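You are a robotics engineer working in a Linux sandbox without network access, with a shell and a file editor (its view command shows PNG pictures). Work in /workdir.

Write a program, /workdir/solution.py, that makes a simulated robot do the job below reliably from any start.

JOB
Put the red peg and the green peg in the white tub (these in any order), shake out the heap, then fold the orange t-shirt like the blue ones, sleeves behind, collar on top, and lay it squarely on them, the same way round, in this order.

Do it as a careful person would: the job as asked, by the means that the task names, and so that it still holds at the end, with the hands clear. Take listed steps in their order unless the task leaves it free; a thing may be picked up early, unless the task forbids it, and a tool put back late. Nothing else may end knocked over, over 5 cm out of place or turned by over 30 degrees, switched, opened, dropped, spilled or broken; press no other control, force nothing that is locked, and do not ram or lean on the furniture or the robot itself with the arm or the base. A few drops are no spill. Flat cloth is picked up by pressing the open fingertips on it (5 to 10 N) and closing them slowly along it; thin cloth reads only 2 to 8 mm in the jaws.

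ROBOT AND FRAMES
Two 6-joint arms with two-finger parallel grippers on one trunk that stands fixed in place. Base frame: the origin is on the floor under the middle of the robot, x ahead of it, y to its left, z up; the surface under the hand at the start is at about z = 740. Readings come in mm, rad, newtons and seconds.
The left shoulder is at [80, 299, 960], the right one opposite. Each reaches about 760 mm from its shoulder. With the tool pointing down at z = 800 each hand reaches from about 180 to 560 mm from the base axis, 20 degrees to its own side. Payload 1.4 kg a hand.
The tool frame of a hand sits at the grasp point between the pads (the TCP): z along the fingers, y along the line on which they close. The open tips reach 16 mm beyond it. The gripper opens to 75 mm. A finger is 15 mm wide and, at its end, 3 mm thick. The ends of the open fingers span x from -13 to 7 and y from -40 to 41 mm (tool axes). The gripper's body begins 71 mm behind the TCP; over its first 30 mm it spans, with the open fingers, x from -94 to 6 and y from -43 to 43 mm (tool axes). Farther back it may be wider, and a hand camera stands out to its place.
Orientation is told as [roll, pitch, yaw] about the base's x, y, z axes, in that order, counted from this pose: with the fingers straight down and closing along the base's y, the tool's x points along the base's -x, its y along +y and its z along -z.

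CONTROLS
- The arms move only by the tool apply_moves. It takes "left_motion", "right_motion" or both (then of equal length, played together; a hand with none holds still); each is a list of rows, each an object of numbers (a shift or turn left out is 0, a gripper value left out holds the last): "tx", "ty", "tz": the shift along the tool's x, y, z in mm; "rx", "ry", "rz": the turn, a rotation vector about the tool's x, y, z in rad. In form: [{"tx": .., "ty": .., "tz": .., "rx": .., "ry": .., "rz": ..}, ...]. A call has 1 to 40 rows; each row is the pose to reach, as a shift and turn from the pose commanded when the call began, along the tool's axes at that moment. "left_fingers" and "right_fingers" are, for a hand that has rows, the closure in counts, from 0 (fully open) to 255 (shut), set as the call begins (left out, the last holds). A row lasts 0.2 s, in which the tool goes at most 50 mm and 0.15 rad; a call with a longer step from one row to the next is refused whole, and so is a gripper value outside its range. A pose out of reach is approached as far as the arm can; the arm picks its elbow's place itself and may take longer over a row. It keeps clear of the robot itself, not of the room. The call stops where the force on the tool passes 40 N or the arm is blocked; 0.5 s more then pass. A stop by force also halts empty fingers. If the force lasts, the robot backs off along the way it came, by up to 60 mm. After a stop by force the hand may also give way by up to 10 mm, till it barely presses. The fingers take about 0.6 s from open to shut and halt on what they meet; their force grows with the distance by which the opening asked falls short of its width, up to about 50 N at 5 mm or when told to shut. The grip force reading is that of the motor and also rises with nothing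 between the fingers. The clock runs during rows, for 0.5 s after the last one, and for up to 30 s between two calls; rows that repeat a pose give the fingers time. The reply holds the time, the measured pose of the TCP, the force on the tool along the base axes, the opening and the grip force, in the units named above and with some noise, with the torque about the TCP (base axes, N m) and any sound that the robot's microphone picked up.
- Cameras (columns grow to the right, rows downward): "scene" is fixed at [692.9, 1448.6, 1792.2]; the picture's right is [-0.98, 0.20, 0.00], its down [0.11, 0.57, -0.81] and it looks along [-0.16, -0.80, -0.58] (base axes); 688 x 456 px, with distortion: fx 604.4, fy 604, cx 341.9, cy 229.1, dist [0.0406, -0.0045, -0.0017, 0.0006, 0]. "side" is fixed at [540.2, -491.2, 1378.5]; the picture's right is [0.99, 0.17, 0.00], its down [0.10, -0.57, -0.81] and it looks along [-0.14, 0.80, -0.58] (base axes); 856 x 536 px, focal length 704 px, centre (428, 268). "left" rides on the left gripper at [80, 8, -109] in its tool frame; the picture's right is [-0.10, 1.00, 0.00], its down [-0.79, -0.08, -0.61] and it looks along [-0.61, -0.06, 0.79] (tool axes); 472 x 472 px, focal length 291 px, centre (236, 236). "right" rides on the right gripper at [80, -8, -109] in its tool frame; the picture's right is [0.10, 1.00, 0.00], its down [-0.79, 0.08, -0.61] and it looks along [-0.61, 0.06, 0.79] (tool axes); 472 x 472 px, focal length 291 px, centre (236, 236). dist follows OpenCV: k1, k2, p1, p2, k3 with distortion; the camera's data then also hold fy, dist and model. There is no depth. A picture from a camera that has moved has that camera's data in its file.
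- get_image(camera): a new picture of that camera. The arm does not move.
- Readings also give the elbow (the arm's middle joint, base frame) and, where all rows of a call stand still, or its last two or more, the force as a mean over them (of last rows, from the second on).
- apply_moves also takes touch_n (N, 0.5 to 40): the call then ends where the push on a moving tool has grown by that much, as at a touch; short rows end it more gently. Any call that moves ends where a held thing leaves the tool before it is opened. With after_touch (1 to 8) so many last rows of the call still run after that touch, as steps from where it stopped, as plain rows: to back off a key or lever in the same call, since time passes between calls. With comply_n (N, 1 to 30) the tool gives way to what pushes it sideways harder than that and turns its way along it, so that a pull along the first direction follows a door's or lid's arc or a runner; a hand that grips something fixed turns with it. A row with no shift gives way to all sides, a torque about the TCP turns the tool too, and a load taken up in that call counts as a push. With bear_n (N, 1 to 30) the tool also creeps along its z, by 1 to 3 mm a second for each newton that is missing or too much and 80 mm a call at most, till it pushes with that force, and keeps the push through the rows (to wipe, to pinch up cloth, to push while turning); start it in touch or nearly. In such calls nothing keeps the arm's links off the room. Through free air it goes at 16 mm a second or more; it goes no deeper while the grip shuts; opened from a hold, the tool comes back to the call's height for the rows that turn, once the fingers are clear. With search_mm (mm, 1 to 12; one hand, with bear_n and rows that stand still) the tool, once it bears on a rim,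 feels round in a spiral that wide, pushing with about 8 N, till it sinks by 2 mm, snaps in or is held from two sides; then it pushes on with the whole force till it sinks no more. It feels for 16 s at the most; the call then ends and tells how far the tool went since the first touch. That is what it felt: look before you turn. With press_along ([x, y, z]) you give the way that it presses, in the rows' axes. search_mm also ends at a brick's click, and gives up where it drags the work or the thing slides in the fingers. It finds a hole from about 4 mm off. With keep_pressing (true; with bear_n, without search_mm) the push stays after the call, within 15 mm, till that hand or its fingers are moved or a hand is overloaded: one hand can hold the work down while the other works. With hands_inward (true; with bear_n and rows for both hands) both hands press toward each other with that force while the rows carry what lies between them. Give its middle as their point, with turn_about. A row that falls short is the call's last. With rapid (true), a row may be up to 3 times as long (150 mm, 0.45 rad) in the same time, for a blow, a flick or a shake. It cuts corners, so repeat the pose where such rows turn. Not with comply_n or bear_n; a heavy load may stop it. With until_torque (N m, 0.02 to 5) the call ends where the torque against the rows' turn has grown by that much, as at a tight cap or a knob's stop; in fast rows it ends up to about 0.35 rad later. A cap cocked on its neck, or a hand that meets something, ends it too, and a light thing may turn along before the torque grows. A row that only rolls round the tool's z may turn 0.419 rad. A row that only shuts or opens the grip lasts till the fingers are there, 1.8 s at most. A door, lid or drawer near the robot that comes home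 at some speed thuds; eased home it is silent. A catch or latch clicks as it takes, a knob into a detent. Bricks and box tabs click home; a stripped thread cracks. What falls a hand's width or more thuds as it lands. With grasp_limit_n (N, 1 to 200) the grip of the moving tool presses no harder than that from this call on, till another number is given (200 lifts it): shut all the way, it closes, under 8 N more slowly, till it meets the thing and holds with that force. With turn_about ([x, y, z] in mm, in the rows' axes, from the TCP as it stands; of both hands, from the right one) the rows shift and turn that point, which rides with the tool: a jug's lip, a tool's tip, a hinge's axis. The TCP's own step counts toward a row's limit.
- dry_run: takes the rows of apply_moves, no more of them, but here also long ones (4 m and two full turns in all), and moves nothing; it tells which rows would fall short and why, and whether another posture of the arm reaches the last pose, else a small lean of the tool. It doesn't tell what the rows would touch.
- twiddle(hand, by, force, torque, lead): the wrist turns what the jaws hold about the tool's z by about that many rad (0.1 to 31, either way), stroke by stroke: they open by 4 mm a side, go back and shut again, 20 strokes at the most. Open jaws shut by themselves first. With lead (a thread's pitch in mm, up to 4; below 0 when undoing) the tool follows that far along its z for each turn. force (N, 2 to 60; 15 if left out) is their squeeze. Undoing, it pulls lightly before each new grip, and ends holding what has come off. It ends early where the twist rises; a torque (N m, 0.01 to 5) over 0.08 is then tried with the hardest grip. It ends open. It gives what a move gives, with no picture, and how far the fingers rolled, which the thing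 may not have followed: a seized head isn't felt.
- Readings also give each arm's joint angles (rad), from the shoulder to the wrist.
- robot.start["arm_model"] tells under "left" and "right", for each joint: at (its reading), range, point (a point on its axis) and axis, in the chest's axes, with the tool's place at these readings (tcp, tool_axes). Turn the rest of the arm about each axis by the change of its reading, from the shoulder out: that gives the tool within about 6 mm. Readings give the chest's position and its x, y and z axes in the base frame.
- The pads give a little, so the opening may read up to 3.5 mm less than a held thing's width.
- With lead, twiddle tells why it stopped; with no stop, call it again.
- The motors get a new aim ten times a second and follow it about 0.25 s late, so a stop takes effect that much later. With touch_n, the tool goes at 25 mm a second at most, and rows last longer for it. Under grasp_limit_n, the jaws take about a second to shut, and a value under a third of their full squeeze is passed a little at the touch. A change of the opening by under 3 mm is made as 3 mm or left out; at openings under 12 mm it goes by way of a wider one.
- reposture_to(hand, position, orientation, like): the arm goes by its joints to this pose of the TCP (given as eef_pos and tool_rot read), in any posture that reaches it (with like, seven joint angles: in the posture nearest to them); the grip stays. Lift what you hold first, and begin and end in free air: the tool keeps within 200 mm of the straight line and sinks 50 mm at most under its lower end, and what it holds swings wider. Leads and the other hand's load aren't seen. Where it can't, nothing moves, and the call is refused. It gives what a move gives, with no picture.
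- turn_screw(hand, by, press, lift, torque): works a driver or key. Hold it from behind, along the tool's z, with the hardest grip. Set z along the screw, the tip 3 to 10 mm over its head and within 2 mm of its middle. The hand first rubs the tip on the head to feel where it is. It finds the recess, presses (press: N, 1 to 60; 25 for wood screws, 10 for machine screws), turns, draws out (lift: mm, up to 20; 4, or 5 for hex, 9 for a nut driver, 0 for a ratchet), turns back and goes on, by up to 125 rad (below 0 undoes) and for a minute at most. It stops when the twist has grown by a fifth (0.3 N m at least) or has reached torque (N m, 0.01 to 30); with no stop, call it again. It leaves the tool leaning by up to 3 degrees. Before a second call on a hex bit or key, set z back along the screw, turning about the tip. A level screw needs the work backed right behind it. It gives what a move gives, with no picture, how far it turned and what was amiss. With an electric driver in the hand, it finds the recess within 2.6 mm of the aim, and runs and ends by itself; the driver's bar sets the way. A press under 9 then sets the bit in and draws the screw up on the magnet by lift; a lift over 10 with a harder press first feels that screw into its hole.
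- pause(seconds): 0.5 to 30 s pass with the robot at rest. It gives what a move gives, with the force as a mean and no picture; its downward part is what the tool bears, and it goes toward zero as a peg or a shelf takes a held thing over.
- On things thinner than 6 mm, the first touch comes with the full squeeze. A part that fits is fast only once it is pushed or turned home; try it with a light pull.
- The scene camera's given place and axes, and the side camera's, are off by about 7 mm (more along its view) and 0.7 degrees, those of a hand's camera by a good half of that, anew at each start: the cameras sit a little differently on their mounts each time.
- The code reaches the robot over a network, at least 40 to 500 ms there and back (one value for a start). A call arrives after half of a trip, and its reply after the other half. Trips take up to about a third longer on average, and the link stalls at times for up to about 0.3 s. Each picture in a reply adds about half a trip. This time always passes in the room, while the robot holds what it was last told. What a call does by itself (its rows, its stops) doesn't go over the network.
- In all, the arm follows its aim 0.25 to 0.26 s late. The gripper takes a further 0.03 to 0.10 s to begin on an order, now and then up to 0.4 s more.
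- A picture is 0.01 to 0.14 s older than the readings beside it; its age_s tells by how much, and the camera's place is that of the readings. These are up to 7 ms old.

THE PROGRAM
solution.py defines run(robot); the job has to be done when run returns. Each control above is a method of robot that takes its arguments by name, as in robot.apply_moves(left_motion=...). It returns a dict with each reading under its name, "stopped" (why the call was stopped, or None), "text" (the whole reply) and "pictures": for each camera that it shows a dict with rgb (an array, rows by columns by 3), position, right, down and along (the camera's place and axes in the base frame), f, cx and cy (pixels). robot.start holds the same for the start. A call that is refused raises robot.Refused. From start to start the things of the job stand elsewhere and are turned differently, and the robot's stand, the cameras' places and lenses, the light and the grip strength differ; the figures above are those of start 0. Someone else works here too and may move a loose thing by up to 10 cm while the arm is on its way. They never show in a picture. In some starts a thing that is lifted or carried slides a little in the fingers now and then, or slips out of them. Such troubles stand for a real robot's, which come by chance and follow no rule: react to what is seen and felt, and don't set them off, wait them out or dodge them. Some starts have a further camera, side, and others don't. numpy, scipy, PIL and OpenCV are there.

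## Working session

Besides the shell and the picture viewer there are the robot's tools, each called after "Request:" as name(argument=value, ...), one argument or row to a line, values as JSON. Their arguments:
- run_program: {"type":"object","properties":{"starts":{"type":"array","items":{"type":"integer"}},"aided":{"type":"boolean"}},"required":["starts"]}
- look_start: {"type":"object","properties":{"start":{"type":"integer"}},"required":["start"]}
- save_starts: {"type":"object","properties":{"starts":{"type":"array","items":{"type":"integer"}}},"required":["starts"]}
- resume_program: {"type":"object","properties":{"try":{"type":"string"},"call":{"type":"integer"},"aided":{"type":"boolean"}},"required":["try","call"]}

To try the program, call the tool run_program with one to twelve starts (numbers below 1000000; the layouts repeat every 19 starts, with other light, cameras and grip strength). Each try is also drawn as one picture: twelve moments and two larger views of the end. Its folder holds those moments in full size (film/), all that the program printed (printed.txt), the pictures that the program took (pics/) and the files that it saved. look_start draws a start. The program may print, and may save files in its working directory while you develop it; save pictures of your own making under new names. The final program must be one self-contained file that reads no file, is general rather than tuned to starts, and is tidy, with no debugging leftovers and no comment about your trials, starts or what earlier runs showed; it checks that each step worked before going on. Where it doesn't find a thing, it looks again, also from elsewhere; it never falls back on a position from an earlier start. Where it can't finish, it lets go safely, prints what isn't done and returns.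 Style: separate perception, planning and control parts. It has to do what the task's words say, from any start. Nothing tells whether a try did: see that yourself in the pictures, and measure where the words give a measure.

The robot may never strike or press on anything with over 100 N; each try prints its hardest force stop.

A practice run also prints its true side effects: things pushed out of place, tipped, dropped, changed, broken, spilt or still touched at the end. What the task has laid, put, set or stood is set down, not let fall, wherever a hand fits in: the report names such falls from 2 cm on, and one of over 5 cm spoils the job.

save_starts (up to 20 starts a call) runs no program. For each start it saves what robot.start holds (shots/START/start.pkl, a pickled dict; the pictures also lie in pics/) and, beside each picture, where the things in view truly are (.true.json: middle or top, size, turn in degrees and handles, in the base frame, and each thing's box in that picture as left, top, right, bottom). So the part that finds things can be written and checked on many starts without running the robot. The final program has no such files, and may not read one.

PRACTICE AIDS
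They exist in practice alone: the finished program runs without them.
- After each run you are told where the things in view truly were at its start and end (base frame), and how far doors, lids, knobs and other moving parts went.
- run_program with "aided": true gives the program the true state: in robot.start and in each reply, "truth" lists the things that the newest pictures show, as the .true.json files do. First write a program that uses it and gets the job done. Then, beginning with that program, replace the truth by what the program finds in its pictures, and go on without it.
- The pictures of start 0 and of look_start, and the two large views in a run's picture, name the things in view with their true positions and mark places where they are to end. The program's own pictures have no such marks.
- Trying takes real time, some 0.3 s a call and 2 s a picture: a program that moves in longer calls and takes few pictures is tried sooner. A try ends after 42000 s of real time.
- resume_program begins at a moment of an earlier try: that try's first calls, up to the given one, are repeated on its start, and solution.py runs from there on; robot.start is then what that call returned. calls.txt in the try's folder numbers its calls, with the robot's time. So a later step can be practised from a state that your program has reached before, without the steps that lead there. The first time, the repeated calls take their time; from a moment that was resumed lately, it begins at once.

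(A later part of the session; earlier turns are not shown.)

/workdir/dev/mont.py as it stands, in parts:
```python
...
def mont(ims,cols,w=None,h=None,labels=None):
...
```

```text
    left [ 333.  203. 1002.] err [ 3.   3.2 -7.5] [0.004 0.026 0.01 ] F [-0.4, 1.1, -3.5] w 75.1 0.0
    right [ 330. -201. 1004.] err [-0.2 -0.7 -6.5] [-0.003  0.023 -0.004] F [-2.0, -0.2, -3.3] w 75.1 0.0
CALL 36 get_image real 0.8 clock None None ['left']
CALL 37 get_image real 1.1 clock None None ['right']
T1 1798955987.6286552
CALL 38 apply_moves real 1.8 clock 40.5 None []
    left [ 280.  299. 1004.] err [-0.1 -0.9  4.3] [ 0.004 -0.005 -0.012] F [5.9, -1.3, 4.5] w 75.1 0.0
    right [539. -38. 913.] err [-1.2  1.6 12.7] [ 0.014 -0.004 -0.001] F [-11.6, -6.0, -1.6] w 75.1 0.2
CALL 39 apply_moves real 49.4 clock 43.0 None []
    right [594.  -6. 791.] err [6.  2.9 6.3] [ 0.012 -0.022  0.008] F [-8.8, -5.6, 0.8] w 75.1 0.0
T2 1798956038.8241768

start 6: the program ran to its end; ended at 46 s after 40 calls; force stops 0; side effects: child tee is still touched; picture: runs/004_start6/film.png
truly, at the start (base frame, mm): red peg middle [483.0, 269.0, 748.0], turned -86.0 degrees; peg tub top [505.0, 418.0, 744.0], turned -72.0 degrees; green peg middle [539.0, 270.0, 748.0], turned -81.0 degrees; orange t-shirt middle [582.0, -11.0, 767.0], its own corners (two of the hem, then the upper outer ends) [[598.0, -42.0, 745.0], [603.0, -15.0, 741.0], [671.0, 49.0, 741.0], [486.0, -34.0, 742.0]], the middle of its top edge [570.0, 34.0, 743.0], 22% lying open; white tub middle [505.0, 418.0, 763.0], turned -72.0 degrees
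truly, at the end (base frame, mm): red peg middle [483.0, 269.0, 748.0], turned -86.0 degrees; peg tub top [505.0, 418.0, 744.0], turned -72.0 degrees; green peg middle [539.0, 270.0, 748.0], turned -81.0 degrees; orange t-shirt middle [585.0, -9.0, 764.0], its own corners (two of the hem, then the upper outer ends) [[600.0, -41.0, 744.0], [603.0, -15.0, 741.0], [671.0, 49.0, 741.0], [486.0, -34.0, 743.0]], the middle of its top edge [571.0, 33.0, 742.0], 22% lying open; checked towel middle [737.0, 301.0, 765.0], its own corners [[777.0, 392.0, 741.0], [727.0, 292.0, 741.0], [696.0, 199.0, 741.0], [822.0, 328.0, 741.0]], 23% lying open; white tub middle [505.0, 418.0, 763.0], turned -72.0 degrees; folded blue t-shirt middle [466.0, -367.0, 771.0], turned -82.0 degrees; folded blue t-shirt middle [480.0, -369.0, 750.0], turned -85.0 degrees
5.0 0.0
    right [ 348. -172. 1131.] err [-2.1 -2.4  0.7] [-0.019  0.01  -0.017] F [-3.4, -1.4, -4.7] w 75.0 0.0
CALL 20 get_image real 1.8 clock None None ['left']
CALL 21 get_image real 1.2 clock None None ['right']
CALL 22 apply_moves real 1.8 clock 25.2 None []
    left [ 330.  169. 1126.] err [ 0.  -1.1 -3.5] [ 0.009  0.008 -0.018] F [3.3, -0.9, 3.9] w 75.0 0.0
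    right [ 334. -167. 1129.] err [ 4.   3.1 -1. ] [-0.001 -0.009  0.018] F [3.0, 1.4, 3.8] w 75.0 0.1
CALL 23 get_image real 1.0 clock None None ['left']
CALL 24 get_image real 1.1 clock None None ['right']
CALL 25 apply_moves real 2.8 clock 29.4 None []
    left [ 329.  198. 1131.] err [-1.2 -1.8  0.9] [-0.016  0.008  0.015] F [2.9, -3.2, 5.1] w 75.0 0.0
    right [ 330. -199. 1131.] err [0.3 0.9 1.2] [ 0.018  0.007 -0.013] F [2.3, 0.1, 3.0] w 75.0 0.0
CALL 26 get_image real 1.4 clock None None ['left']
CALL 27 get_image real 1.0 clock None None ['right']
CALL 28 apply_moves real 2.2 clock 33.0 None []
    left [332. 150. 908.] err [2.2 0.5 8.1] [ 0.005 -0.019 -0.015] F [-1.5, 0.2, 1.2] w 75.0 0.0
    right [ 332. -153.  908.] err [ 2.  -2.9  8.3] [-0.007 -0.019  0.012] F [0.3, 0.3, 1.8] w 75.0 0.1
CALL 29 get_image real 1.0 clock None None ['left']
CALL 30 get_image real 0.9 clock None None ['right']
CALL 31 apply_moves real 1.9 clock 36.1 None []
    left [428. 275. 854.] err [-1.9  4.7 -5.6] [ 0.005 -0.01   0.009] F [-5.0, -0.3, -0.6] w 75.0 0.0
    right [ 429. -273.  853.] err [-1.4 -3.  -7.4] [-0.002  0.    -0.009] F [-8.8, -0.8, -0.2] w 75.0 0.1
CALL 32 get_image real 1.4 clock None None ['left']
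CALL 33 get_image real 1.3 clock None None ['right']
CALL 34 get_image real 1.2 clock None None ['scene']
CALL 35 apply_moves real 2.2 clock 39.8 None []
    left [ 334.  204. 1004.] err [ 3.7  3.5 -6.4] [0.004 0.031 0.007] F [0.0, 0.0, -2.1] w 75.0 0.0
    right [ 334. -199. 1005.] err [ 3.8  1.1 -4.9] [-0.001  0.018 -0.004] F [0.4, 0.0, -2.1] w 75.0 0.1
CALL 36 get_image real 0.8 clock None None ['left']
CALL 37 get_image real 1.2 clock None None ['right']
T1 1798955986.2474709
CALL 38 apply_moves real 2.1 clock 43.3 None []
    left [ 282.  295. 1006.] err [ 2.1 -4.7  5.5] [-0.004 -0.003 -0.012] F [4.1, -1.2, 3.3] w 75.0 0.1
    right [534. -39. 910.] err [-6.  1. 10.] [ 0.014 -0.004  0.003] F [0.6, -0.5, 1.7] w 75.0 0.1
CALL 39 apply_moves real 61.3 clock 46.0 None []
    right [588. -10. 787.] err [6.  1.4 1.6] [ 0.005 -0.013  0.003] F [-8.0, -4.3, -0.3] w 75.0 0.1
T2 1798956049.6688426

start 8: the program ran to its end; ended at 34 s after 40 calls; force stops 0; side effects: child tee is still touched; picture: runs/004_start8/film.png
truly, at the start (base frame, mm): red peg middle [485.0, 281.0, 748.0], turned -87.0 degrees; peg tub top [486.0, 412.0, 744.0], turned -79.0 degrees; green peg middle [562.0, 255.0, 748.0], turned -88.0 degrees; orange t-shirt middle [588.0, -9.0, 767.0], its own corners (two of the hem, then the upper outer ends) [[572.0, 22.0, 745.0], [567.0, -5.0, 741.0], [499.0, -69.0, 741.0], [684.0, 14.0, 742.0]], the middle of its top edge [600.0, -54.0, 743.0], 22% lying open; white tub middle [486.0, 412.0, 763.0], turned -79.0 degrees; folded blue t-shirt middle [481.0, -371.0, 771.0], turned -80.0 degrees
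truly, at the end (base frame, mm): red peg middle [485.0, 281.0, 748.0], turned -87.0 degrees; peg tub top [486.0, 412.0, 744.0], turned -79.0 degrees; green peg middle [562.0, 255.0, 748.0], turned -88.0 degrees; orange t-shirt middle [594.0, -6.0, 762.0], its own corners (two of the hem, then the upper outer ends) [[572.0, 22.0, 742.0], [567.0, -5.0, 741.0], [500.0, -69.0, 741.0], [684.0, 14.0, 741.0]], the middle of its top edge [600.0, -52.0, 742.0], 22% lying open; white tub middle [486.0, 412.0, 763.0], turned -79.0 degrees; checked towel middle [737.0, 301.0, 765.0], its own corners [[777.0, 392.0, 741.0], [727.0, 292.0, 741.0], [696.0, 199.0, 741.0], [822.0, 328.0, 741.0]], 23% lying open; folded blue t-shirt middle [481.0, -371.0, 771.0], turned -80.0 degrees; folded blue t-shirt middle [495.0, -370.0, 750.0], turned -83.0 degrees
 0.0
    right [ 350. -172. 1129.] err [-0.4 -2.5 -1.1] [-0.014  0.001 -0.015] F [-3.5, -1.0, -3.1] w 75.0 0.0
CALL 20 get_image real 0.7 clock None None ['left']
CALL 21 get_image real 0.8 clock None None ['right']
CALL 22 apply_moves real 1.6 clock 18.6 None []
    left [ 332.  167. 1129.] err [ 2.2 -2.7 -0.6] [ 0.008 -0.002 -0.026] F [4.1, -1.3, 2.3] w 75.0 0.1
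    right [ 332. -167. 1130.] err [1.9 2.6 0.1] [-0.008 -0.     0.017] F [2.2, 0.7, 3.7] w 75.0 0.1
CALL 23 get_image real 0.7 clock None None ['left']
CALL 24 get_image real 0.7 clock None None ['right']
CALL 25 apply_moves real 2.7 clock 22.0 None []
    left [ 327.  201. 1130.] err [-3.2  0.6  0.4] [-0.017  0.007  0.014] F [3.6, 0.0, 3.6] w 75.0 0.1
    right [ 328. -200. 1130.] err [-2.3  0.   0.3] [ 0.019  0.012 -0.018] F [3.1, 1.1, 4.1] w 75.0 0.0
CALL 26 get_image real 1.2 clock None None ['left']
CALL 27 get_image real 0.7 clock None None ['right']
CALL 28 apply_moves real 1.8 clock 24.8 None []
    left [333. 150. 906.] err [ 3.2 -0.5  5.6] [ 0.009 -0.023 -0.014] F [1.0, -0.4, 2.5] w 75.0 0.1
    right [ 332. -151.  906.] err [ 2.1 -0.6  5.5] [-0.006 -0.021  0.024] F [-1.6, -0.5, 1.4] w 75.0 0.1
CALL 29 get_image real 0.8 clock None None ['left']
CALL 30 get_image real 0.8 clock None None ['right']
CALL 31 apply_moves real 1.5 clock 27.0 None []
    left [428. 270. 855.] err [-2.5  0.4 -5.4] [0.004 0.003 0.012] F [-3.5, -0.3, -0.1] w 75.0 0.0
    right [ 428. -272.  855.] err [-2.4 -2.5 -5.1] [-0.009 -0.003 -0.016] F [-4.1, 0.9, 0.2] w 75.0 0.1
CALL 32 get_image real 1.0 clock None None ['left']
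CALL 33 get_image real 0.8 clock None None ['right']
CALL 34 get_image real 1.0 clock None None ['scene']
CALL 35 apply_moves real 1.8 clock 29.4 None []
    left [ 334.  204. 1002.] err [ 3.7  3.7 -7.8] [0.002 0.021 0.005] F [0.1, 1.0, -1.9] w 75.0 0.1
    right [ 332. -205. 1007.] err [ 2.1 -5.2 -3. ] [ 0.     0.026 -0.007] F [0.5, 0.5, -1.8] w 75.0 0.0
CALL 36 get_image real 0.6 clock None None ['left']
CALL 37 get_image real 0.6 clock None None ['right']
T1 1798956028.6324546
CALL 38 apply_moves real 2.3 clock 32.0 None []
    left [ 280.  299. 1006.] err [-0.5 -1.   5.6] [-0.002 -0.004 -0.009] F [5.4, -0.7, 3.8] w 75.0 0.0
    right [538. -37. 911.] err [-2.4  3.1 11. ] [ 0.013 -0.004  0.002] F [-8.4, -5.8, -0.4] w 75.0 0.0
CALL 39 apply_moves real 53.3 clock 34.4 None []
    right [593.  -5. 792.] err [4.9 4.2 6.6] [ 0.015 -0.028  0.005] F [-7.5, -4.4, 0.8] w 75.0 0.1
T2 1798956084.2231095

start 9: the program ran to its end; ended at 30 s after 40 calls; force stops 0; side effects: child tee is still touched; picture: runs/004_start9/film.png
truly, at the start (base frame, mm): red peg middle [502.0, 278.0, 748.0], turned -82.0 degrees; peg tub top [541.0, 408.0, 744.0], turned -87.0 degrees; green peg middle [585.0, 250.0, 748.0], turned -83.0 degrees; orange t-shirt middle [572.0, -1.0, 770.0], its own corners (two of the hem, then the upper outer ends) [[580.0, -72.0, 742.0], [574.0, -17.0, 741.0], [674.0, 35.0, 741.0], [497.0, -61.0, 741.0]], the middle of its top edge [599.0, 84.0, 745.0], 20% lying open; white tub middle [541.0, 408.0, 763.0], turned -87.0 degrees; folded blue t-shirt middle [479.0, -355.0, 771.0], turned -83.0 degrees
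truly, at the end (base frame, mm): red peg middle [502.0, 278.0, 748.0], turned -82.0 degrees; peg tub top [541.0, 408.0, 744.0], turned -87.0 degrees; green peg middle [585.0, 250.0, 748.0], turned -83.0 degrees; orange t-shirt middle [578.0, 3.0, 761.0], its own corners (two of the hem, then the upper outer ends) [[580.0, -71.0, 742.0], [578.0, -13.0, 741.0], [680.0, 34.0, 741.0], [497.0, -61.0, 741.0]], the middle of its top edge [605.0, 90.0, 744.0], 21% lying open; checked towel middle [737.0, 301.0, 765.0], its own corners [[777.0, 392.0, 741.0], [727.0, 292.0, 741.0], [696.0, 199.0, 741.0], [822.0, 328.0, 741.0]], 23% lying open; folded blue t-shirt middle [479.0, -355.0, 771.0], turned -83.0 degrees; folded blue t-shirt middle [493.0, -357.0, 750.0], turned -86.0 degrees; white tub middle [541.0, 408.0, 763.0], turned -87.0 degrees
  right [ 338. -173. 1124.] err [-11.5  -3.4  -5.7] [-0.017  0.052 -0.024] F [0.1, -1.6, -2.5] w 75.0 0.0
CALL 20 get_image real 0.9 clock None None ['left']
CALL 21 get_image real 0.6 clock None None ['right']
CALL 22 apply_moves real 1.4 clock 16.1 None []
    left [ 336.  166. 1128.] err [ 6.4 -4.4 -1.5] [ 0.006 -0.003 -0.021] F [4.3, -1.6, 5.1] w 75.0 0.0
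    right [ 332. -167. 1132.] err [2.4 3.3 2.1] [-0.002 -0.014  0.026] F [3.1, 2.1, 2.0] w 75.0 0.1
CALL 23 get_image real 0.6 clock None None ['left']
CALL 24 get_image real 0.7 clock None None ['right']
CALL 25 apply_moves real 2.5 clock 19.2 None []
    left [ 328.  200. 1130.] err [-2.1 -0.2 -0.4] [-0.016  0.005  0.018] F [3.0, -1.1, 4.5] w 75.0 0.1
    right [ 329. -200. 1130.] err [-1.2  0.  -0.2] [ 0.015  0.005 -0.017] F [3.1, 0.3, 4.3] w 75.0 0.0
CALL 26 get_image real 1.0 clock None None ['left']
CALL 27 get_image real 0.7 clock None None ['right']
CALL 28 apply_moves real 1.8 clock 21.7 None []
    left [331. 148. 907.] err [ 1.3 -1.9  7.2] [ 0.003 -0.02  -0.012] F [-0.4, -0.2, 3.1] w 75.0 0.2
    right [ 332. -152.  907.] err [ 2.2 -1.8  6.9] [-0.004 -0.029  0.024] F [-0.7, 0.3, 0.9] w 75.0 0.1
CALL 29 get_image real 0.6 clock None None ['left']
CALL 30 get_image real 0.6 clock None None ['right']
CALL 31 apply_moves real 1.4 clock 23.7 None []
    left [428. 271. 856.] err [-1.5  1.4 -3.8] [0.003 0.003 0.007] F [-10.5, 0.4, -0.4] w 75.0 0.1
    right [ 426. -270.  857.] err [-3.5 -0.4 -2.8] [-0.005  0.007 -0.018] F [-3.5, 0.6, 0.4] w 75.0 0.1
CALL 32 get_image real 0.6 clock None None ['left']
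CALL 33 get_image real 0.6 clock None None ['right']
CALL 34 get_image real 0.8 clock None None ['scene']
CALL 35 apply_moves real 1.5 clock 25.7 None []
    left [ 332.  204. 1003.] err [ 1.7  3.6 -6.6] [0.004 0.021 0.012] F [1.8, -0.5, 0.5] w 75.0 0.1
    right [ 332. -204. 1002.] err [ 1.5 -4.4 -7.6] [-0.004  0.026 -0.014] F [0.7, -0.9, -4.1] w 75.0 0.0
CALL 36 get_image real 0.7 clock None None ['left']
CALL 37 get_image real 0.6 clock None None ['right']
T1 1798956030.3280368
CALL 38 apply_moves real 1.8 clock 28.0 None []
    left [ 280.  299. 1003.] err [-0.1 -1.3  3. ] [-0.002 -0.007 -0.017] F [4.7, -2.0, 3.4] w 75.0 0.1
    right [538. -38. 913.] err [-2.1  2.5 12.6] [ 0.007 -0.01   0.007] F [-9.2, -5.1, -1.0] w 75.0 0.0
CALL 39 apply_moves real 62.7 clock 30.4 None []
    right [578.   4. 796.] err [ 6.5  4.6 11.4] [ 0.016 -0.028  0.015] F [-8.1, -5.6, 1.3] w 75.0 0.0
T2 1798956094.8018408

start 10: the program ran to its end; ended at 36 s after 40 calls; force stops 0; side effects: child tee is still touched; picture: runs/004_start10/film.png
truly, at the start (base frame, mm): red peg middle [502.0, 283.0, 748.0], turned -92.0 degrees; peg tub top [487.0, 412.0, 744.0], turned -92.0 degrees; green peg middle [578.0, 281.0, 748.0], turned -105.0 degrees; orange t-shirt middle [598.0, -19.0, 770.0], its own corners (two of the hem, then the upper outer ends) [[590.0, 52.0, 742.0], [596.0, -3.0, 741.0], [496.0, -55.0, 741.0], [673.0, 41.0, 741.0]], the middle of its top edge [571.0, -104.0, 745.0], 20% lying open; brown carton back wall middle [425.0, 34.0, 675.0], turned to 89.8 degrees (shut 90.0, open 0.0); white tub middle [487.0, 412.0, 763.0], turned -92.0 degrees; folded blue t-shirt middle [475.0, -374.0, 771.0], turned -94.0 degrees; folded blue t-shirt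 middle [485.0, -386.0, 750.0], turned -96.0 degrees
truly, at the end (base frame, mm): red peg middle [502.0, 283.0, 748.0], turned -92.0 degrees; peg tub top [487.0, 412.0, 744.0], turned -92.0 degrees; green peg middle [578.0, 281.0, 748.0], turned -105.0 degrees; orange t-shirt middle [605.0, -18.0, 760.0], its own corners (two of the hem, then the upper outer ends) [[591.0, 53.0, 742.0], [596.0, -4.0, 741.0], [497.0, -56.0, 741.0], [673.0, 41.0, 741.0]], the middle of its top edge [571.0, -107.0, 746.0], 20% lying open; brown carton back wall middle [425.0, 34.0, 675.0], turned to 89.8 degrees (shut 90.0, open 0.0); white tub middle [487.0, 412.0, 763.0], turned -92.0 degrees; checked towel middle [737.0, 301.0, 765.0], its own corners [[777.0, 392.0, 741.0], [727.0, 292.0, 741.0], [696.0, 199.0, 741.0], [822.0, 328.0, 741.0]], 23% lying open; folded blue t-shirt middle [475.0, -374.0, 771.0], turned -94.0 degrees; folded blue t-shirt middle [485.0, -386.0, 750.0], turned -96.0 degrees
truly, parts that move: brown carton back wall turns from 90 (shut) to 0 (open) degrees: 89.8 at the start, 89.8 to 89.8 on the way, 89.8 at the end
ht [ 347. -173. 1132.] err [-2.8 -2.9  1.8] [-0.007  0.002 -0.016] F [-5.0, -4.2, -7.5] w 75.0 0.0
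CALL 20 get_image real 0.8 clock None None ['left']
CALL 21 get_image real 0.9 clock None None ['right']
CALL 22 apply_moves real 1.5 clock 20.8 None []
    left [ 334.  167. 1129.] err [ 3.8 -2.8 -1. ] [ 0.009 -0.    -0.021] F [2.0, -1.2, 2.2] w 75.0 0.1
    right [ 334. -166. 1130.] err [ 3.7  3.8 -0.5] [-0.003 -0.     0.019] F [4.3, 0.3, 4.8] w 75.0 0.0
CALL 23 get_image real 0.7 clock None None ['left']
CALL 24 get_image real 1.5 clock None None ['right']
CALL 25 apply_moves real 1.3 clock 23.0 None []
    left [ 330.  180. 1127.] err [ -0.3 -20.   -3.3] [-0.507  0.296  0.775] F [2.7, -0.3, 1.6] w 75.0 0.0
    right [ 333. -180. 1128.] err [ 3.1 19.9 -2. ] [ 0.442  0.243 -0.66 ] F [1.7, -1.2, 0.2] w 75.0 0.0
CALL 26 get_image real 0.8 clock None None ['left']
CALL 27 get_image real 1.0 clock None None ['right']
CALL 28 apply_moves real 1.8 clock 25.6 None []
    left [331. 151. 903.] err [1.3 1.  2.8] [ 0.002 -0.012 -0.019] F [2.7, 0.1, 1.5] w 75.0 0.1
    right [ 328. -155.  907.] err [-2.1 -4.6  6.9] [-0.006 -0.005  0.017] F [-0.1, -2.5, 1.8] w 75.0 0.1
CALL 29 get_image real 0.7 clock None None ['left']
CALL 30 get_image real 1.0 clock None None ['right']
CALL 31 apply_moves real 2.2 clock 28.0 None []
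    left [428. 273. 858.] err [-2.   3.1 -2.1] [ 0.007 -0.007  0.009] F [-3.8, 0.1, -0.7] w 75.0 0.0
    right [ 429. -272.  860.] err [-1.  -1.6 -0.2] [-0.012  0.    -0.012] F [-9.7, -1.2, -0.2] w 75.0 0.1
CALL 32 get_image real 0.8 clock None None ['left']
CALL 33 get_image real 0.7 clock None None ['right']
CALL 34 get_image real 1.2 clock None None ['scene']
CALL 35 apply_moves real 1.4 clock 30.6 None []
    left [ 331.  202. 1005.] err [ 0.9  2.3 -4.9] [0.008 0.024 0.009] F [5.2, -0.7, 0.5] w 75.0 0.1
    right [ 330. -202. 1003.] err [ 0.  -2.3 -7.4] [ 0.     0.019 -0.008] F [0.1, -1.1, -2.1] w 75.0 0.1
CALL 36 get_image real 0.9 clock None None ['left']
CALL 37 get_image real 0.8 clock None None ['right']
T1 1798955981.7707999
CALL 38 apply_moves real 1.9 clock 33.4 None []
    left [ 282.  297. 1003.] err [ 2.5 -3.2  2.9] [-0.002 -0.005 -0.014] F [7.0, -1.9, 3.9] w 75.0 0.0
    right [538. -37. 910.] err [-1.9  2.7  9.9] [ 0.011 -0.004  0.002] F [-9.6, -5.3, -0.3] w 75.0 0.0
CALL 39 apply_moves real 75.0 clock 35.9 None []
    right [601. -15. 795.] err [ 2.7  3.7 10.4] [ 0.007 -0.031  0.009] F [-8.7, -3.3, 1.6] w 75.0 0.0
T2 1798956058.6800241

start 11: the program ran to its end; ended at 38 s after 40 calls; force stops 0; side effects: child tee is still touched; picture: runs/004_start11/film.png
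truly, at the start (base frame, mm): red peg middle [496.0, 209.0, 748.0], turned -77.0 degrees; peg tub top [515.0, 356.0, 744.0], turned -100.0 degrees; green peg middle [584.0, 219.0, 748.0], turned -87.0 degrees; orange t-shirt middle [588.0, -59.0, 767.0], its own corners (two of the hem, then the upper outer ends) [[572.0, -28.0, 745.0], [567.0, -55.0, 741.0], [499.0, -119.0, 741.0], [684.0, -36.0, 742.0]], the middle of its top edge [600.0, -104.0, 743.0], 22% lying open; white tub middle [515.0, 356.0, 763.0], turned -100.0 degrees
truly, at the end (base frame, mm): red peg middle [496.0, 209.0, 748.0], turned -77.0 degrees; peg tub top [515.0, 356.0, 744.0], turned -100.0 degrees; green peg middle [584.0, 219.0, 748.0], turned -87.0 degrees; orange t-shirt middle [592.0, -60.0, 763.0], its own corners (two of the hem, then the upper outer ends) [[572.0, -28.0, 745.0], [567.0, -55.0, 741.0], [500.0, -120.0, 741.0], [684.0, -36.0, 742.0]], the middle of its top edge [600.0, -103.0, 741.0], 22% lying open; checked towel middle [737.0, 251.0, 765.0], its own corners [[777.0, 342.0, 741.0], [727.0, 242.0, 741.0], [696.0, 149.0, 741.0], [822.0, 278.0, 741.0]], 23% lying open; white tub middle [515.0, 356.0, 763.0], turned -100.0 degrees; folded blue t-shirt middle [493.0, -430.0, 771.0], turned -74.0 degrees; folded blue t-shirt middle [507.0, -429.0, 750.0], turned -77.0 degrees
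.1
    right [ 347. -174. 1132.] err [-2.7 -4.   1.9] [-0.015 -0.014 -0.01 ] F [-3.4, -1.5, -5.0] w 75.0 0.1
CALL 20 get_image real 1.6 clock None None ['left']
CALL 21 get_image real 1.1 clock None None ['right']
CALL 22 apply_moves real 1.9 clock 21.2 None []
    left [ 332.  168. 1129.] err [ 2.  -2.3 -0.7] [ 0.002  0.003 -0.018] F [4.0, -0.9, 4.3] w 75.0 0.0
    right [ 332. -168. 1126.] err [ 1.7  2.3 -3.5] [-0.01   0.01   0.023] F [3.7, 1.6, 3.5] w 75.0 0.0
CALL 23 get_image real 1.0 clock None None ['left']
CALL 24 get_image real 0.8 clock None None ['right']
CALL 25 apply_moves real 3.1 clock 24.7 None []
    left [ 329.  200. 1128.] err [-1.2 -0.4 -1.6] [-0.007  0.017  0.013] F [3.3, -0.8, 1.6] w 75.0 0.1
    right [ 328. -199. 1131.] err [-2.1  1.3  1.3] [ 0.023  0.01  -0.018] F [3.5, 1.5, 4.0] w 75.0 0.0
CALL 26 get_image real 1.1 clock None None ['left']
CALL 27 get_image real 1.1 clock None None ['right']
CALL 28 apply_moves real 2.2 clock 27.7 None []
    left [333. 148. 906.] err [ 3.2 -2.   6.4] [ 0.001 -0.026 -0.019] F [-0.2, -0.1, 2.8] w 75.0 0.0
    right [ 334. -152.  905.] err [ 4.  -1.7  4.9] [-0.009 -0.029  0.021] F [-1.8, 1.8, 2.6] w 75.0 0.0
CALL 29 get_image real 0.7 clock None None ['left']
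CALL 30 get_image real 0.9 clock None None ['right']
CALL 31 apply_moves real 1.4 clock 30.0 None []
    left [426. 272. 859.] err [-4.1  2.2 -1.3] [0.    0.    0.015] F [-5.9, 0.0, -0.9] w 75.0 0.0
    right [ 426. -272.  857.] err [-4.1 -1.6 -3.2] [-0.007  0.005 -0.019] F [-6.2, -0.4, 0.4] w 75.0 0.1
CALL 32 get_image real 1.2 clock None None ['left']
CALL 33 get_image real 0.8 clock None None ['right']
CALL 34 get_image real 1.2 clock None None ['scene']
CALL 35 apply_moves real 1.8 clock 32.6 None []
    left [ 332.  202. 1002.] err [ 2.5  1.7 -7.9] [0.003 0.023 0.004] F [0.5, 0.8, -1.5] w 75.0 0.1
    right [ 334. -206. 1005.] err [ 3.5 -6.2 -4.8] [-0.009  0.024 -0.   ] F [0.0, -1.8, -2.5] w 75.0 0.1
CALL 36 get_image real 0.8 clock None None ['left']
CALL 37 get_image real 0.9 clock None None ['right']
T1 1798955982.2389693
CALL 38 apply_moves real 2.2 clock 35.4 None []
    left [ 282.  300. 1004.] err [1.7 0.5 3.8] [-0.003 -0.005 -0.01 ] F [4.0, -2.0, 2.0] w 75.0 0.0
    right [537. -37. 912.] err [-3.   2.7 12. ] [ 0.019 -0.009 -0.001] F [-1.0, -0.4, -0.4] w 75.0 0.0
CALL 39 apply_moves real 66.9 clock 37.9 None []
    right [592. -54. 792.] err [3.5 4.8 6.6] [ 0.007 -0.02   0.005] F [-8.2, -3.0, 1.9] w 75.0 0.1
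T2 1798956051.3521361

start 12: the program ran to its end; ended at 39 s after 40 calls; force stops 0; side effects: child tee is still touched; picture: runs/004_start12/film.png
truly, at the start (base frame, mm): red peg middle [469.0, 265.0, 748.0], turned -109.0 degrees; peg tub top [533.0, 414.0, 744.0], turned -75.0 degrees; green peg middle [571.0, 254.0, 748.0], turned -70.0 degrees; orange t-shirt middle [582.0, -11.0, 767.0], its own corners (two of the hem, then the upper outer ends) [[598.0, -42.0, 745.0], [603.0, -15.0, 741.0], [671.0, 49.0, 741.0], [486.0, -34.0, 742.0]], the middle of its top edge [570.0, 34.0, 743.0], 22% lying open; white tub middle [533.0, 414.0, 763.0], turned -75.0 degrees
truly, at the end (base frame, mm): red peg middle [469.0, 265.0, 748.0], turned -109.0 degrees; peg tub top [533.0, 414.0, 744.0], turned -75.0 degrees; green peg middle [571.0, 254.0, 748.0], turned -70.0 degrees; orange t-shirt middle [585.0, -9.0, 764.0], its own corners (two of the hem, then the upper outer ends) [[600.0, -41.0, 744.0], [603.0, -15.0, 741.0], [671.0, 50.0, 741.0], [486.0, -34.0, 742.0]], the middle of its top edge [571.0, 33.0, 742.0], 22% lying open; checked towel middle [737.0, 301.0, 765.0], its own corners [[777.0, 392.0, 741.0], [727.0, 292.0, 741.0], [696.0, 199.0, 741.0], [822.0, 328.0, 741.0]], 23% lying open; white tub middle [533.0, 414.0, 763.0], turned -75.0 degrees; folded blue t-shirt middle [481.0, -399.0, 771.0], turned -97.0 degrees; folded blue t-shirt middle [490.0, -414.0, 750.0], turned -99.0 degrees
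0.1
    right [ 348. -172. 1131.] err [-2.  -2.2  0.9] [-0.011 -0.006 -0.01 ] F [-3.2, -1.6, -4.1] w 75.0 0.0
CALL 20 get_image real 1.2 clock None None ['left']
CALL 21 get_image real 0.9 clock None None ['right']
CALL 22 apply_moves real 2.0 clock 21.8 None []
    left [ 333.  167. 1129.] err [ 3.4 -3.2 -0.8] [ 0.007 -0.008 -0.017] F [3.8, -1.3, 4.5] w 75.0 0.0
    right [ 333. -169. 1130.] err [ 2.7  1.  -0.4] [-0.011 -0.004  0.02 ] F [3.1, 2.1, 3.3] w 75.0 0.0
CALL 23 get_image real 0.8 clock None None ['left']
CALL 24 get_image real 0.7 clock None None ['right']
CALL 25 apply_moves real 2.6 clock 25.4 None []
    left [ 328.  200. 1130.] err [-1.5 -0.2  0.1] [-0.02   0.01   0.015] F [3.7, -1.5, 4.8] w 75.0 0.1
    right [ 326. -199. 1130.] err [-3.7  0.7  0.1] [ 0.016  0.015 -0.013] F [3.4, 1.5, 4.4] w 75.0 0.1
CALL 26 get_image real 1.1 clock None None ['left']
CALL 27 get_image real 0.7 clock None None ['right']
CALL 28 apply_moves real 2.0 clock 28.4 None []
    left [331. 151. 903.] err [0.8 1.3 3.3] [ 0.008 -0.015 -0.012] F [-0.3, -1.5, 1.3] w 75.0 0.1
    right [ 334. -149.  905.] err [3.8 0.6 4.8] [-0.005 -0.026  0.015] F [0.1, 0.6, 2.7] w 75.0 0.1
CALL 29 get_image real 0.7 clock None None ['left']
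CALL 30 get_image real 0.7 clock None None ['right']
CALL 31 apply_moves real 1.4 clock 30.8 None []
    left [428. 270. 857.] err [-2.5 -0.3 -2.9] [0.004 0.007 0.012] F [-4.5, 0.6, -0.3] w 75.0 0.0
    right [ 426. -273.  855.] err [-4.2 -3.4 -5.1] [-0.007  0.005 -0.014] F [-8.4, -0.7, -0.2] w 75.0 0.0
CALL 32 get_image real 1.1 clock None None ['left']
CALL 33 get_image real 0.9 clock None None ['right']
CALL 34 get_image real 1.2 clock None None ['scene']
CALL 35 apply_moves real 1.6 clock 33.4 None []
    left [ 333.  205. 1003.] err [ 3.   5.3 -7.1] [-0.003  0.013  0.003] F [-0.8, 0.9, -2.8] w 75.0 0.1
    right [ 332. -200. 1003.] err [ 2.4 -0.3 -7. ] [-0.002  0.021 -0.   ] F [-1.8, -0.8, -3.2] w 75.0 0.1
CALL 36 get_image real 0.8 clock None None ['left']
CALL 37 get_image real 0.8 clock None None ['right']
T1 1798956021.0392754
CALL 38 apply_moves real 2.0 clock 36.3 None []
    left [ 282.  297. 1006.] err [ 1.8 -3.3  5.7] [ 0.002 -0.008 -0.005] F [2.6, -0.6, 1.1] w 75.0 0.1
    right [539. -41. 914.] err [-1.4 -0.6 13.7] [ 0.018 -0.004 -0.001] F [2.3, 0.4, 0.9] w 75.0 0.1
CALL 39 apply_moves real 41.8 clock 38.7 None []
    right [586.  -9. 793.] err [4.  1.8 7.8] [ 0.009 -0.019  0.005] F [-8.0, -4.2, 2.2] w 75.0 0.0
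T2 1798956064.8832743
```

```bash
cd /workdir; for d in runs/0*; do [ -f $d/printed.txt ] && echo $d $(grep -E '^T[012]' $d/printed.txt | cut -c1-2,9-13) $(grep CALL $d/printed.txt | tail -1); done; head -40 /tmp/load.txt | tail -8
```

```text
runs/003_start7 CALL 28 get_image real 11.3 clock None None ['left']
runs/004_start0 T055931 T155984 T256056 CALL 39 apply_moves real 70.1 clock 42.3 None []
runs/004_start1 T055971 T156012 T256063 CALL 39 apply_moves real 49.3 clock 31.9 None []
runs/004_start10 T055934 T155981 T256058 CALL 39 apply_moves real 75.0 clock 35.9 None []
runs/004_start11 T055932 T155982 T256051 CALL 39 apply_moves real 66.9 clock 37.9 None []
runs/004_start12 T055973 T156021 T256064 CALL 39 apply_moves real 41.8 clock 38.7 None []
runs/004_start2 T055977 T156031 T256091 CALL 39 apply_moves real 57.9 clock 50.6 None []
runs/004_start3 T055939 T155987 T256057 CALL 39 apply_moves real 67.8 clock 35.1 None []
runs/004_start4 T055970 T156016 T256071 CALL 39 apply_moves real 53.5 clock 36.7 None []
runs/004_start5 T055932 T155987 T256038 CALL 39 apply_moves real 49.4 clock 43.0 None []
runs/004_start6 T055931 T155986 T256049 CALL 39 apply_moves real 61.3 clock 46.0 None []
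runs/004_start8 T055982 T156028 T256084 CALL 39 apply_moves real 53.3 clock 34.4 None []
runs/004_start9 T055992 T156030 T256094 CALL 39 apply_moves real 62.7 clock 30.4 None []
0.20 0.11 0.03 1/160 1425
Mem:            3984         877        2816          13         512        3107
0.17 0.11 0.03 1/154 1429
Mem:            3984         725        2925          13         555        3258
0.14 0.10 0.03 1/151 1433
Mem:            3984         655        2975          13         576        3329
0.20 0.12 0.04 1/148 1437
Mem:            3984         585        3024          13         597        3399
```

```bash
cd /workdir; cat > dev/c0.py <<'E'
for f in ('a_head','b_kin'): exec(open(f'/workdir/src/{f}.py').read())
import pickle,json,sys
sys.path.insert(0,'/workdir/dev');from mont import mont
np.set_printoptions(precision=2,suppress=True,linewidth=200)
def proj(p,P):
    R=np.array([p['right'],p['down'],p['along']]);c=(P-p['position'])@R.T
    z=np.maximum(c[...,2],1);x=c[...,0]/z;y=c[...,1]/z
    if 'dist' in p:
        k1,k2,p1,p2,k3=p['dist'];r2=np.minimum(x*x+y*y,2);g=1+k1*r2+k2*r2**2
        x,y=x*g+2*p1*x*y+p2*(r2+2*x*x),y*g+p1*(r2+2*y*y)+2*p2*x*y
    return np.stack([p['cx']+p['f']*x,p['cy']+p.get('fy',p['f'])*y],-1)
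def load(run):
    st,log=pickle.load(open(f'/workdir/runs/{run}/log.pkl','rb'));V=[];cur=st;prev=st
    for c,p in st['pictures'].items(): V.append(dict(p,cam=c,state=st,prev=st))
    for n,kw,r in log:
        if 'left_eef_pos' in r: prev,cur=cur,r
        for c,p in r.get('pictures',{}).items(): V.append(dict(p,cam=c,state=cur,prev=prev,truth=r.get('truth')))
    return st,log,V
E
cat > dev/t3.py <<'E'
exec(open('dev/c0.py').read())
st,log,V=load('004_start3')
X,Y=np.meshgrid(np.arange(950,100,-2.),np.arange(550,-650,-2.),indexing='ij');P=np.stack([X,Y,X*0+740],-1)
ims=[]
for k in (4,5,6,7,8,10,15,17,18):
    p=V[k];uv=proj(p,P).astype(np.float32)-0.5
    im=cv2.remap(p['rgb'],uv[...,0],uv[...,1],cv2.INTER_LINEAR).astype(np.float32)
    g=np.log(im.mean(2)+5);b=cv2.GaussianBlur(g,(0,0),0.7)-cv2.GaussianBlur(g,(0,0),12)
    ims.append(cv2.cvtColor(np.clip(128+b*900,0,255).astype(np.uint8),cv2.COLOR_GRAY2BGR))
cv2.imwrite('view/a.png',mont(ims,3))
print(V[4]['truth'])
st,log,V=load('004_start1');print(log[25][2]['text'][:300],log[25][2]['text'][-300:])
E
python3 dev/t3.py
```

```text
[{'name': 'red peg', 'centre': [504.0, 269.0, 748.0], 'size': [76.0, 24.0, 16.0], 'yaw': -95.0, 'tilt': 0, 'foot_top_z': [740.0, 756.0]}, {'name': 'peg tub', 'top': [525.0, 423.0, 744.0], 'size': [76.0, 76.0], 'yaw': -68.0}, {'name': 'green peg', 'centre': [572.0, 278.0, 748.0], 'size': [76.0, 24.0, 16.0], 'yaw': -69.0, 'tilt': 0, 'foot_top_z': [740.0, 756.0]}, {'name': 'orange t-shirt', 'centre': [572.0, -1.0, 770.0], 'corners': [[582.0, 93.0, 741.0], [484.0, -15.0, 749.0], [571.0, -109.0, 751.0], [686.0, 39.0, 748.0]], 'top_z': 838.0, 'own_corners': [[580.0, -72.0, 742.0], [574.0, -17.0, 741.0], [674.0, 35.0, 741.0], [497.0, -61.0, 741.0]], 'lies_open': 0.2, 'neck': [599.0, 84.0, 745.0]},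 {'name': 'folded blue t-shirt', 'centre': [485.0, -407.0, 771.0], 'size': [189.0, 229.0, 21.0], 'yaw': -73.0, 'tilt': 0, 'foot_top_z': [761.0, 782.0]}, {'name': 'folded blue t-shirt', 'centre': [499.0, -407.0, 750.0], 'size': [189.0, 229.0, 21.0], 'yaw': -76.0, 'tilt': 0, 'foot_top_z': [738.0, 762.0]}, {'name': 'white tub', 'centre': [525.0, 423.0, 763.0], 'size': [120.0, 117.0, 45.0], 'yaw': -68.0, 'tilt': 0, 'foot_top_z': [740.0, 785.0]}]
clock: 21.0
left_eef_pos: [329.0, 177.7, 1128.5]
left_tool_rot: [-0.192, -0.382, -0.227]
left_force: [2.7, -0.9, 2.9]
left_wrist_torque: [0.0, 0.09, 0.05]
left_width: 75.0
left_finger_force: 0.1
left_joint angles: [0.326, 0.051, 0.0, 1.168, 1.525, 1.417, 0.094]
left_elbow: [91.1, 289.1, 1223.9]
left joint 4 at its end (1 is at the shoulder); short by 3.0 mm and 0.07 rad)
left joints allow a turn about the tool's z of: [2.269, -2.094]
right joints allow a turn about the tool's z of: [2.094, -2.269]
chest position: [-0.0, 0.1, 960.0]
chest axes: [[1.0, 0.0, 0.0], [0.0, 1.0, 0.0], [0.0, 0.0, 1.0]]
```

View /workdir/view/a.png

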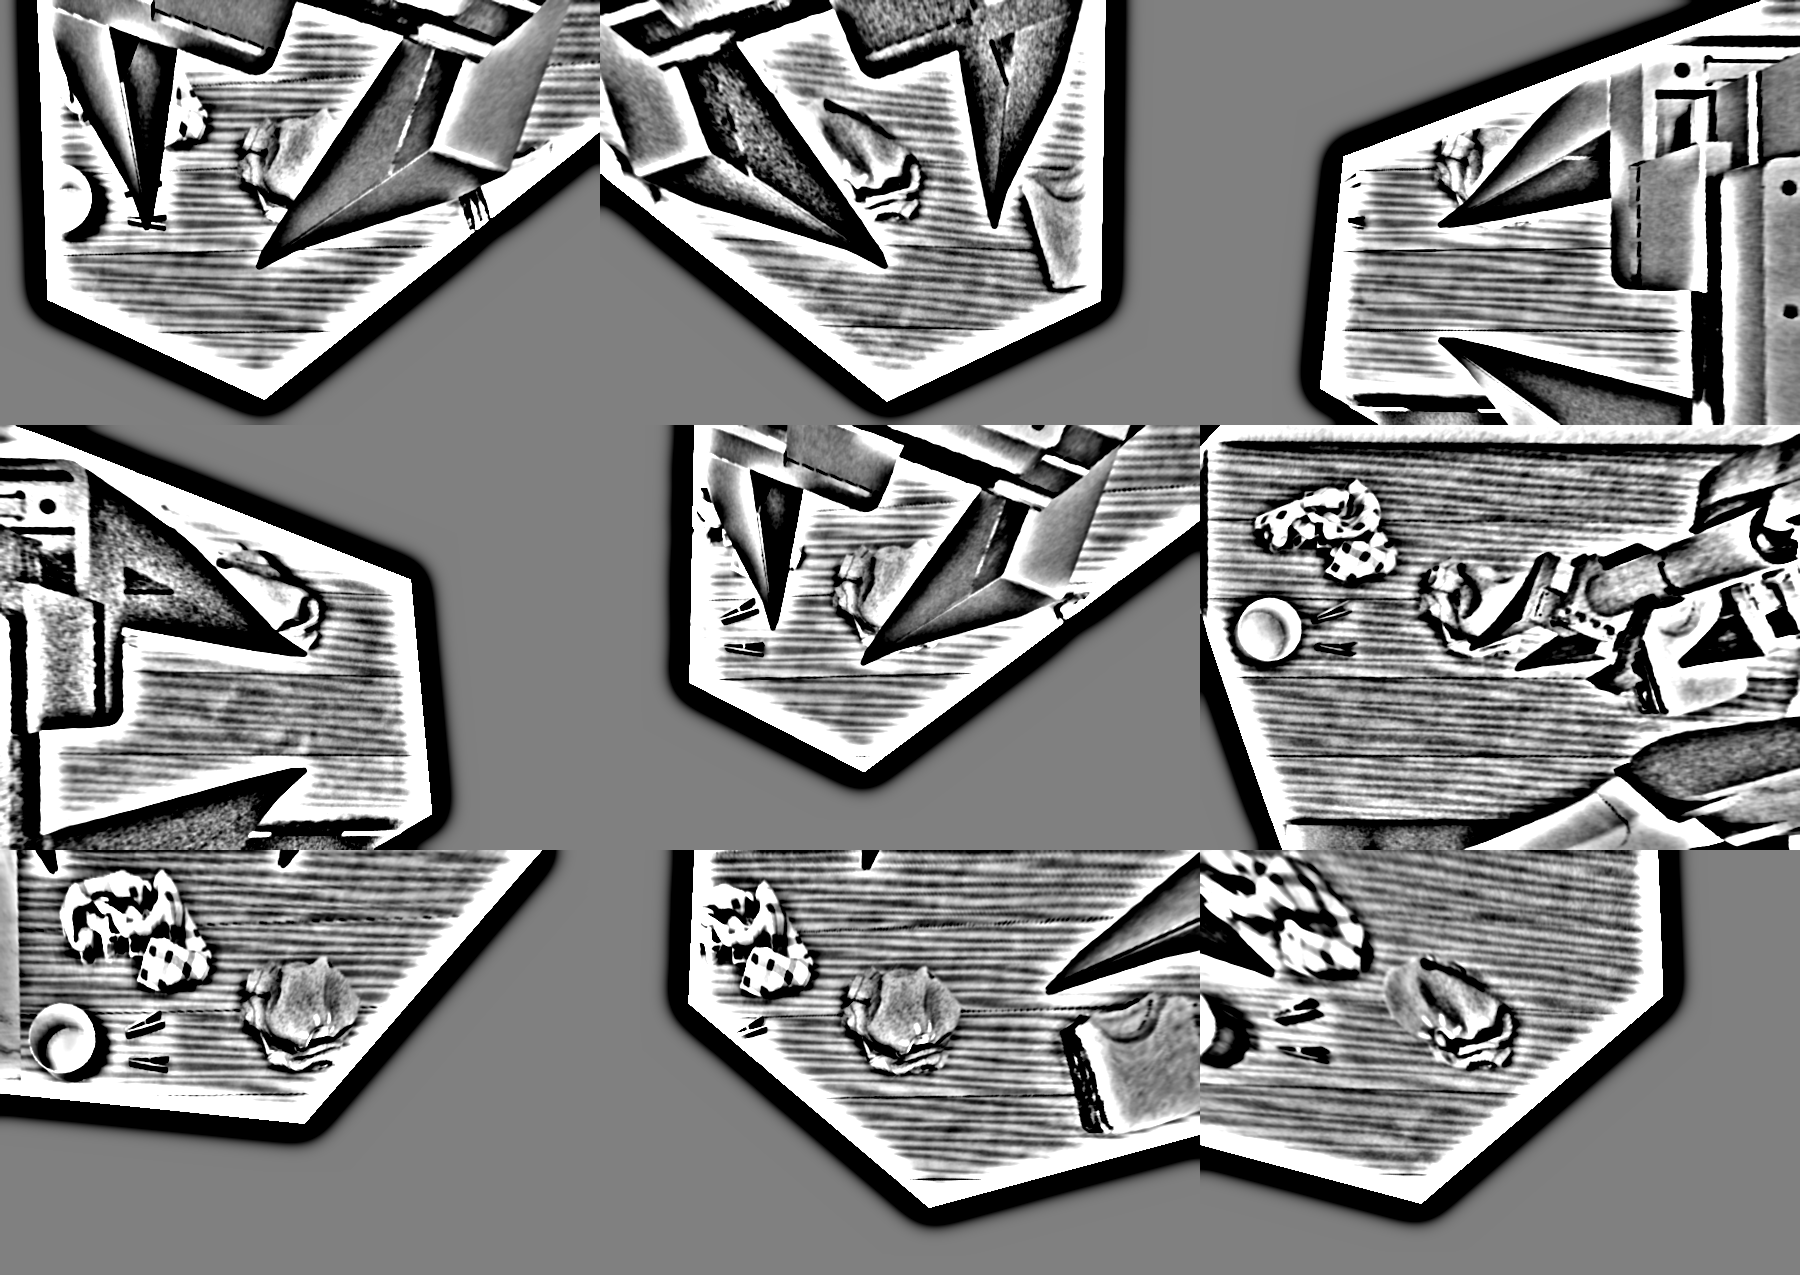

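```bash
cd /workdir; cat > dev/t4.py <<'E'
exec(open('dev/c0.py').read())
ims=[];lab=[]
for s in (0,1,2,3,4,5,6,8,9,10,11,12):
    st,log,V=load(f'004_start{s}')
    for c in ('left','right','scene'):
        H=np.zeros((200,200,4))
        for v in V:
            if v['cam']!=c: continue
            im=cv2.GaussianBlur(v['rgb'].astype(np.float32),(0,0),1).reshape(-1,3); L=np.log(im+4)
            a=L[:,0]-L[:,1];b=L[:,1]-L[:,2]
            i=np.clip(((1.0-b)*110).astype(int),0,199);j=np.clip(((a+0.8)*80).astype(int),0,199)
            np.add.at(H,(i,j),np.c_[im[:,::-1],np.ones(len(im))])
        col=H[...,:3]/(H[...,:3].max(2,keepdims=True)+1e-6)*np.clip(np.log10(H[...,3:]+1)/3,0,1)*255
        col=col.astype(np.uint8).copy();col[110,::4]=120
        for a in (0,0.5,1): col[::4,int((a+.8)*80)]=120
        col[55,::4]=120
        ims.append(col);lab.append(f'{s} {c}')
cv2.imwrite('view/a.png',mont(ims,9,labels=lab))
E
python3 dev/t4.py
```

```text
(no output)
```

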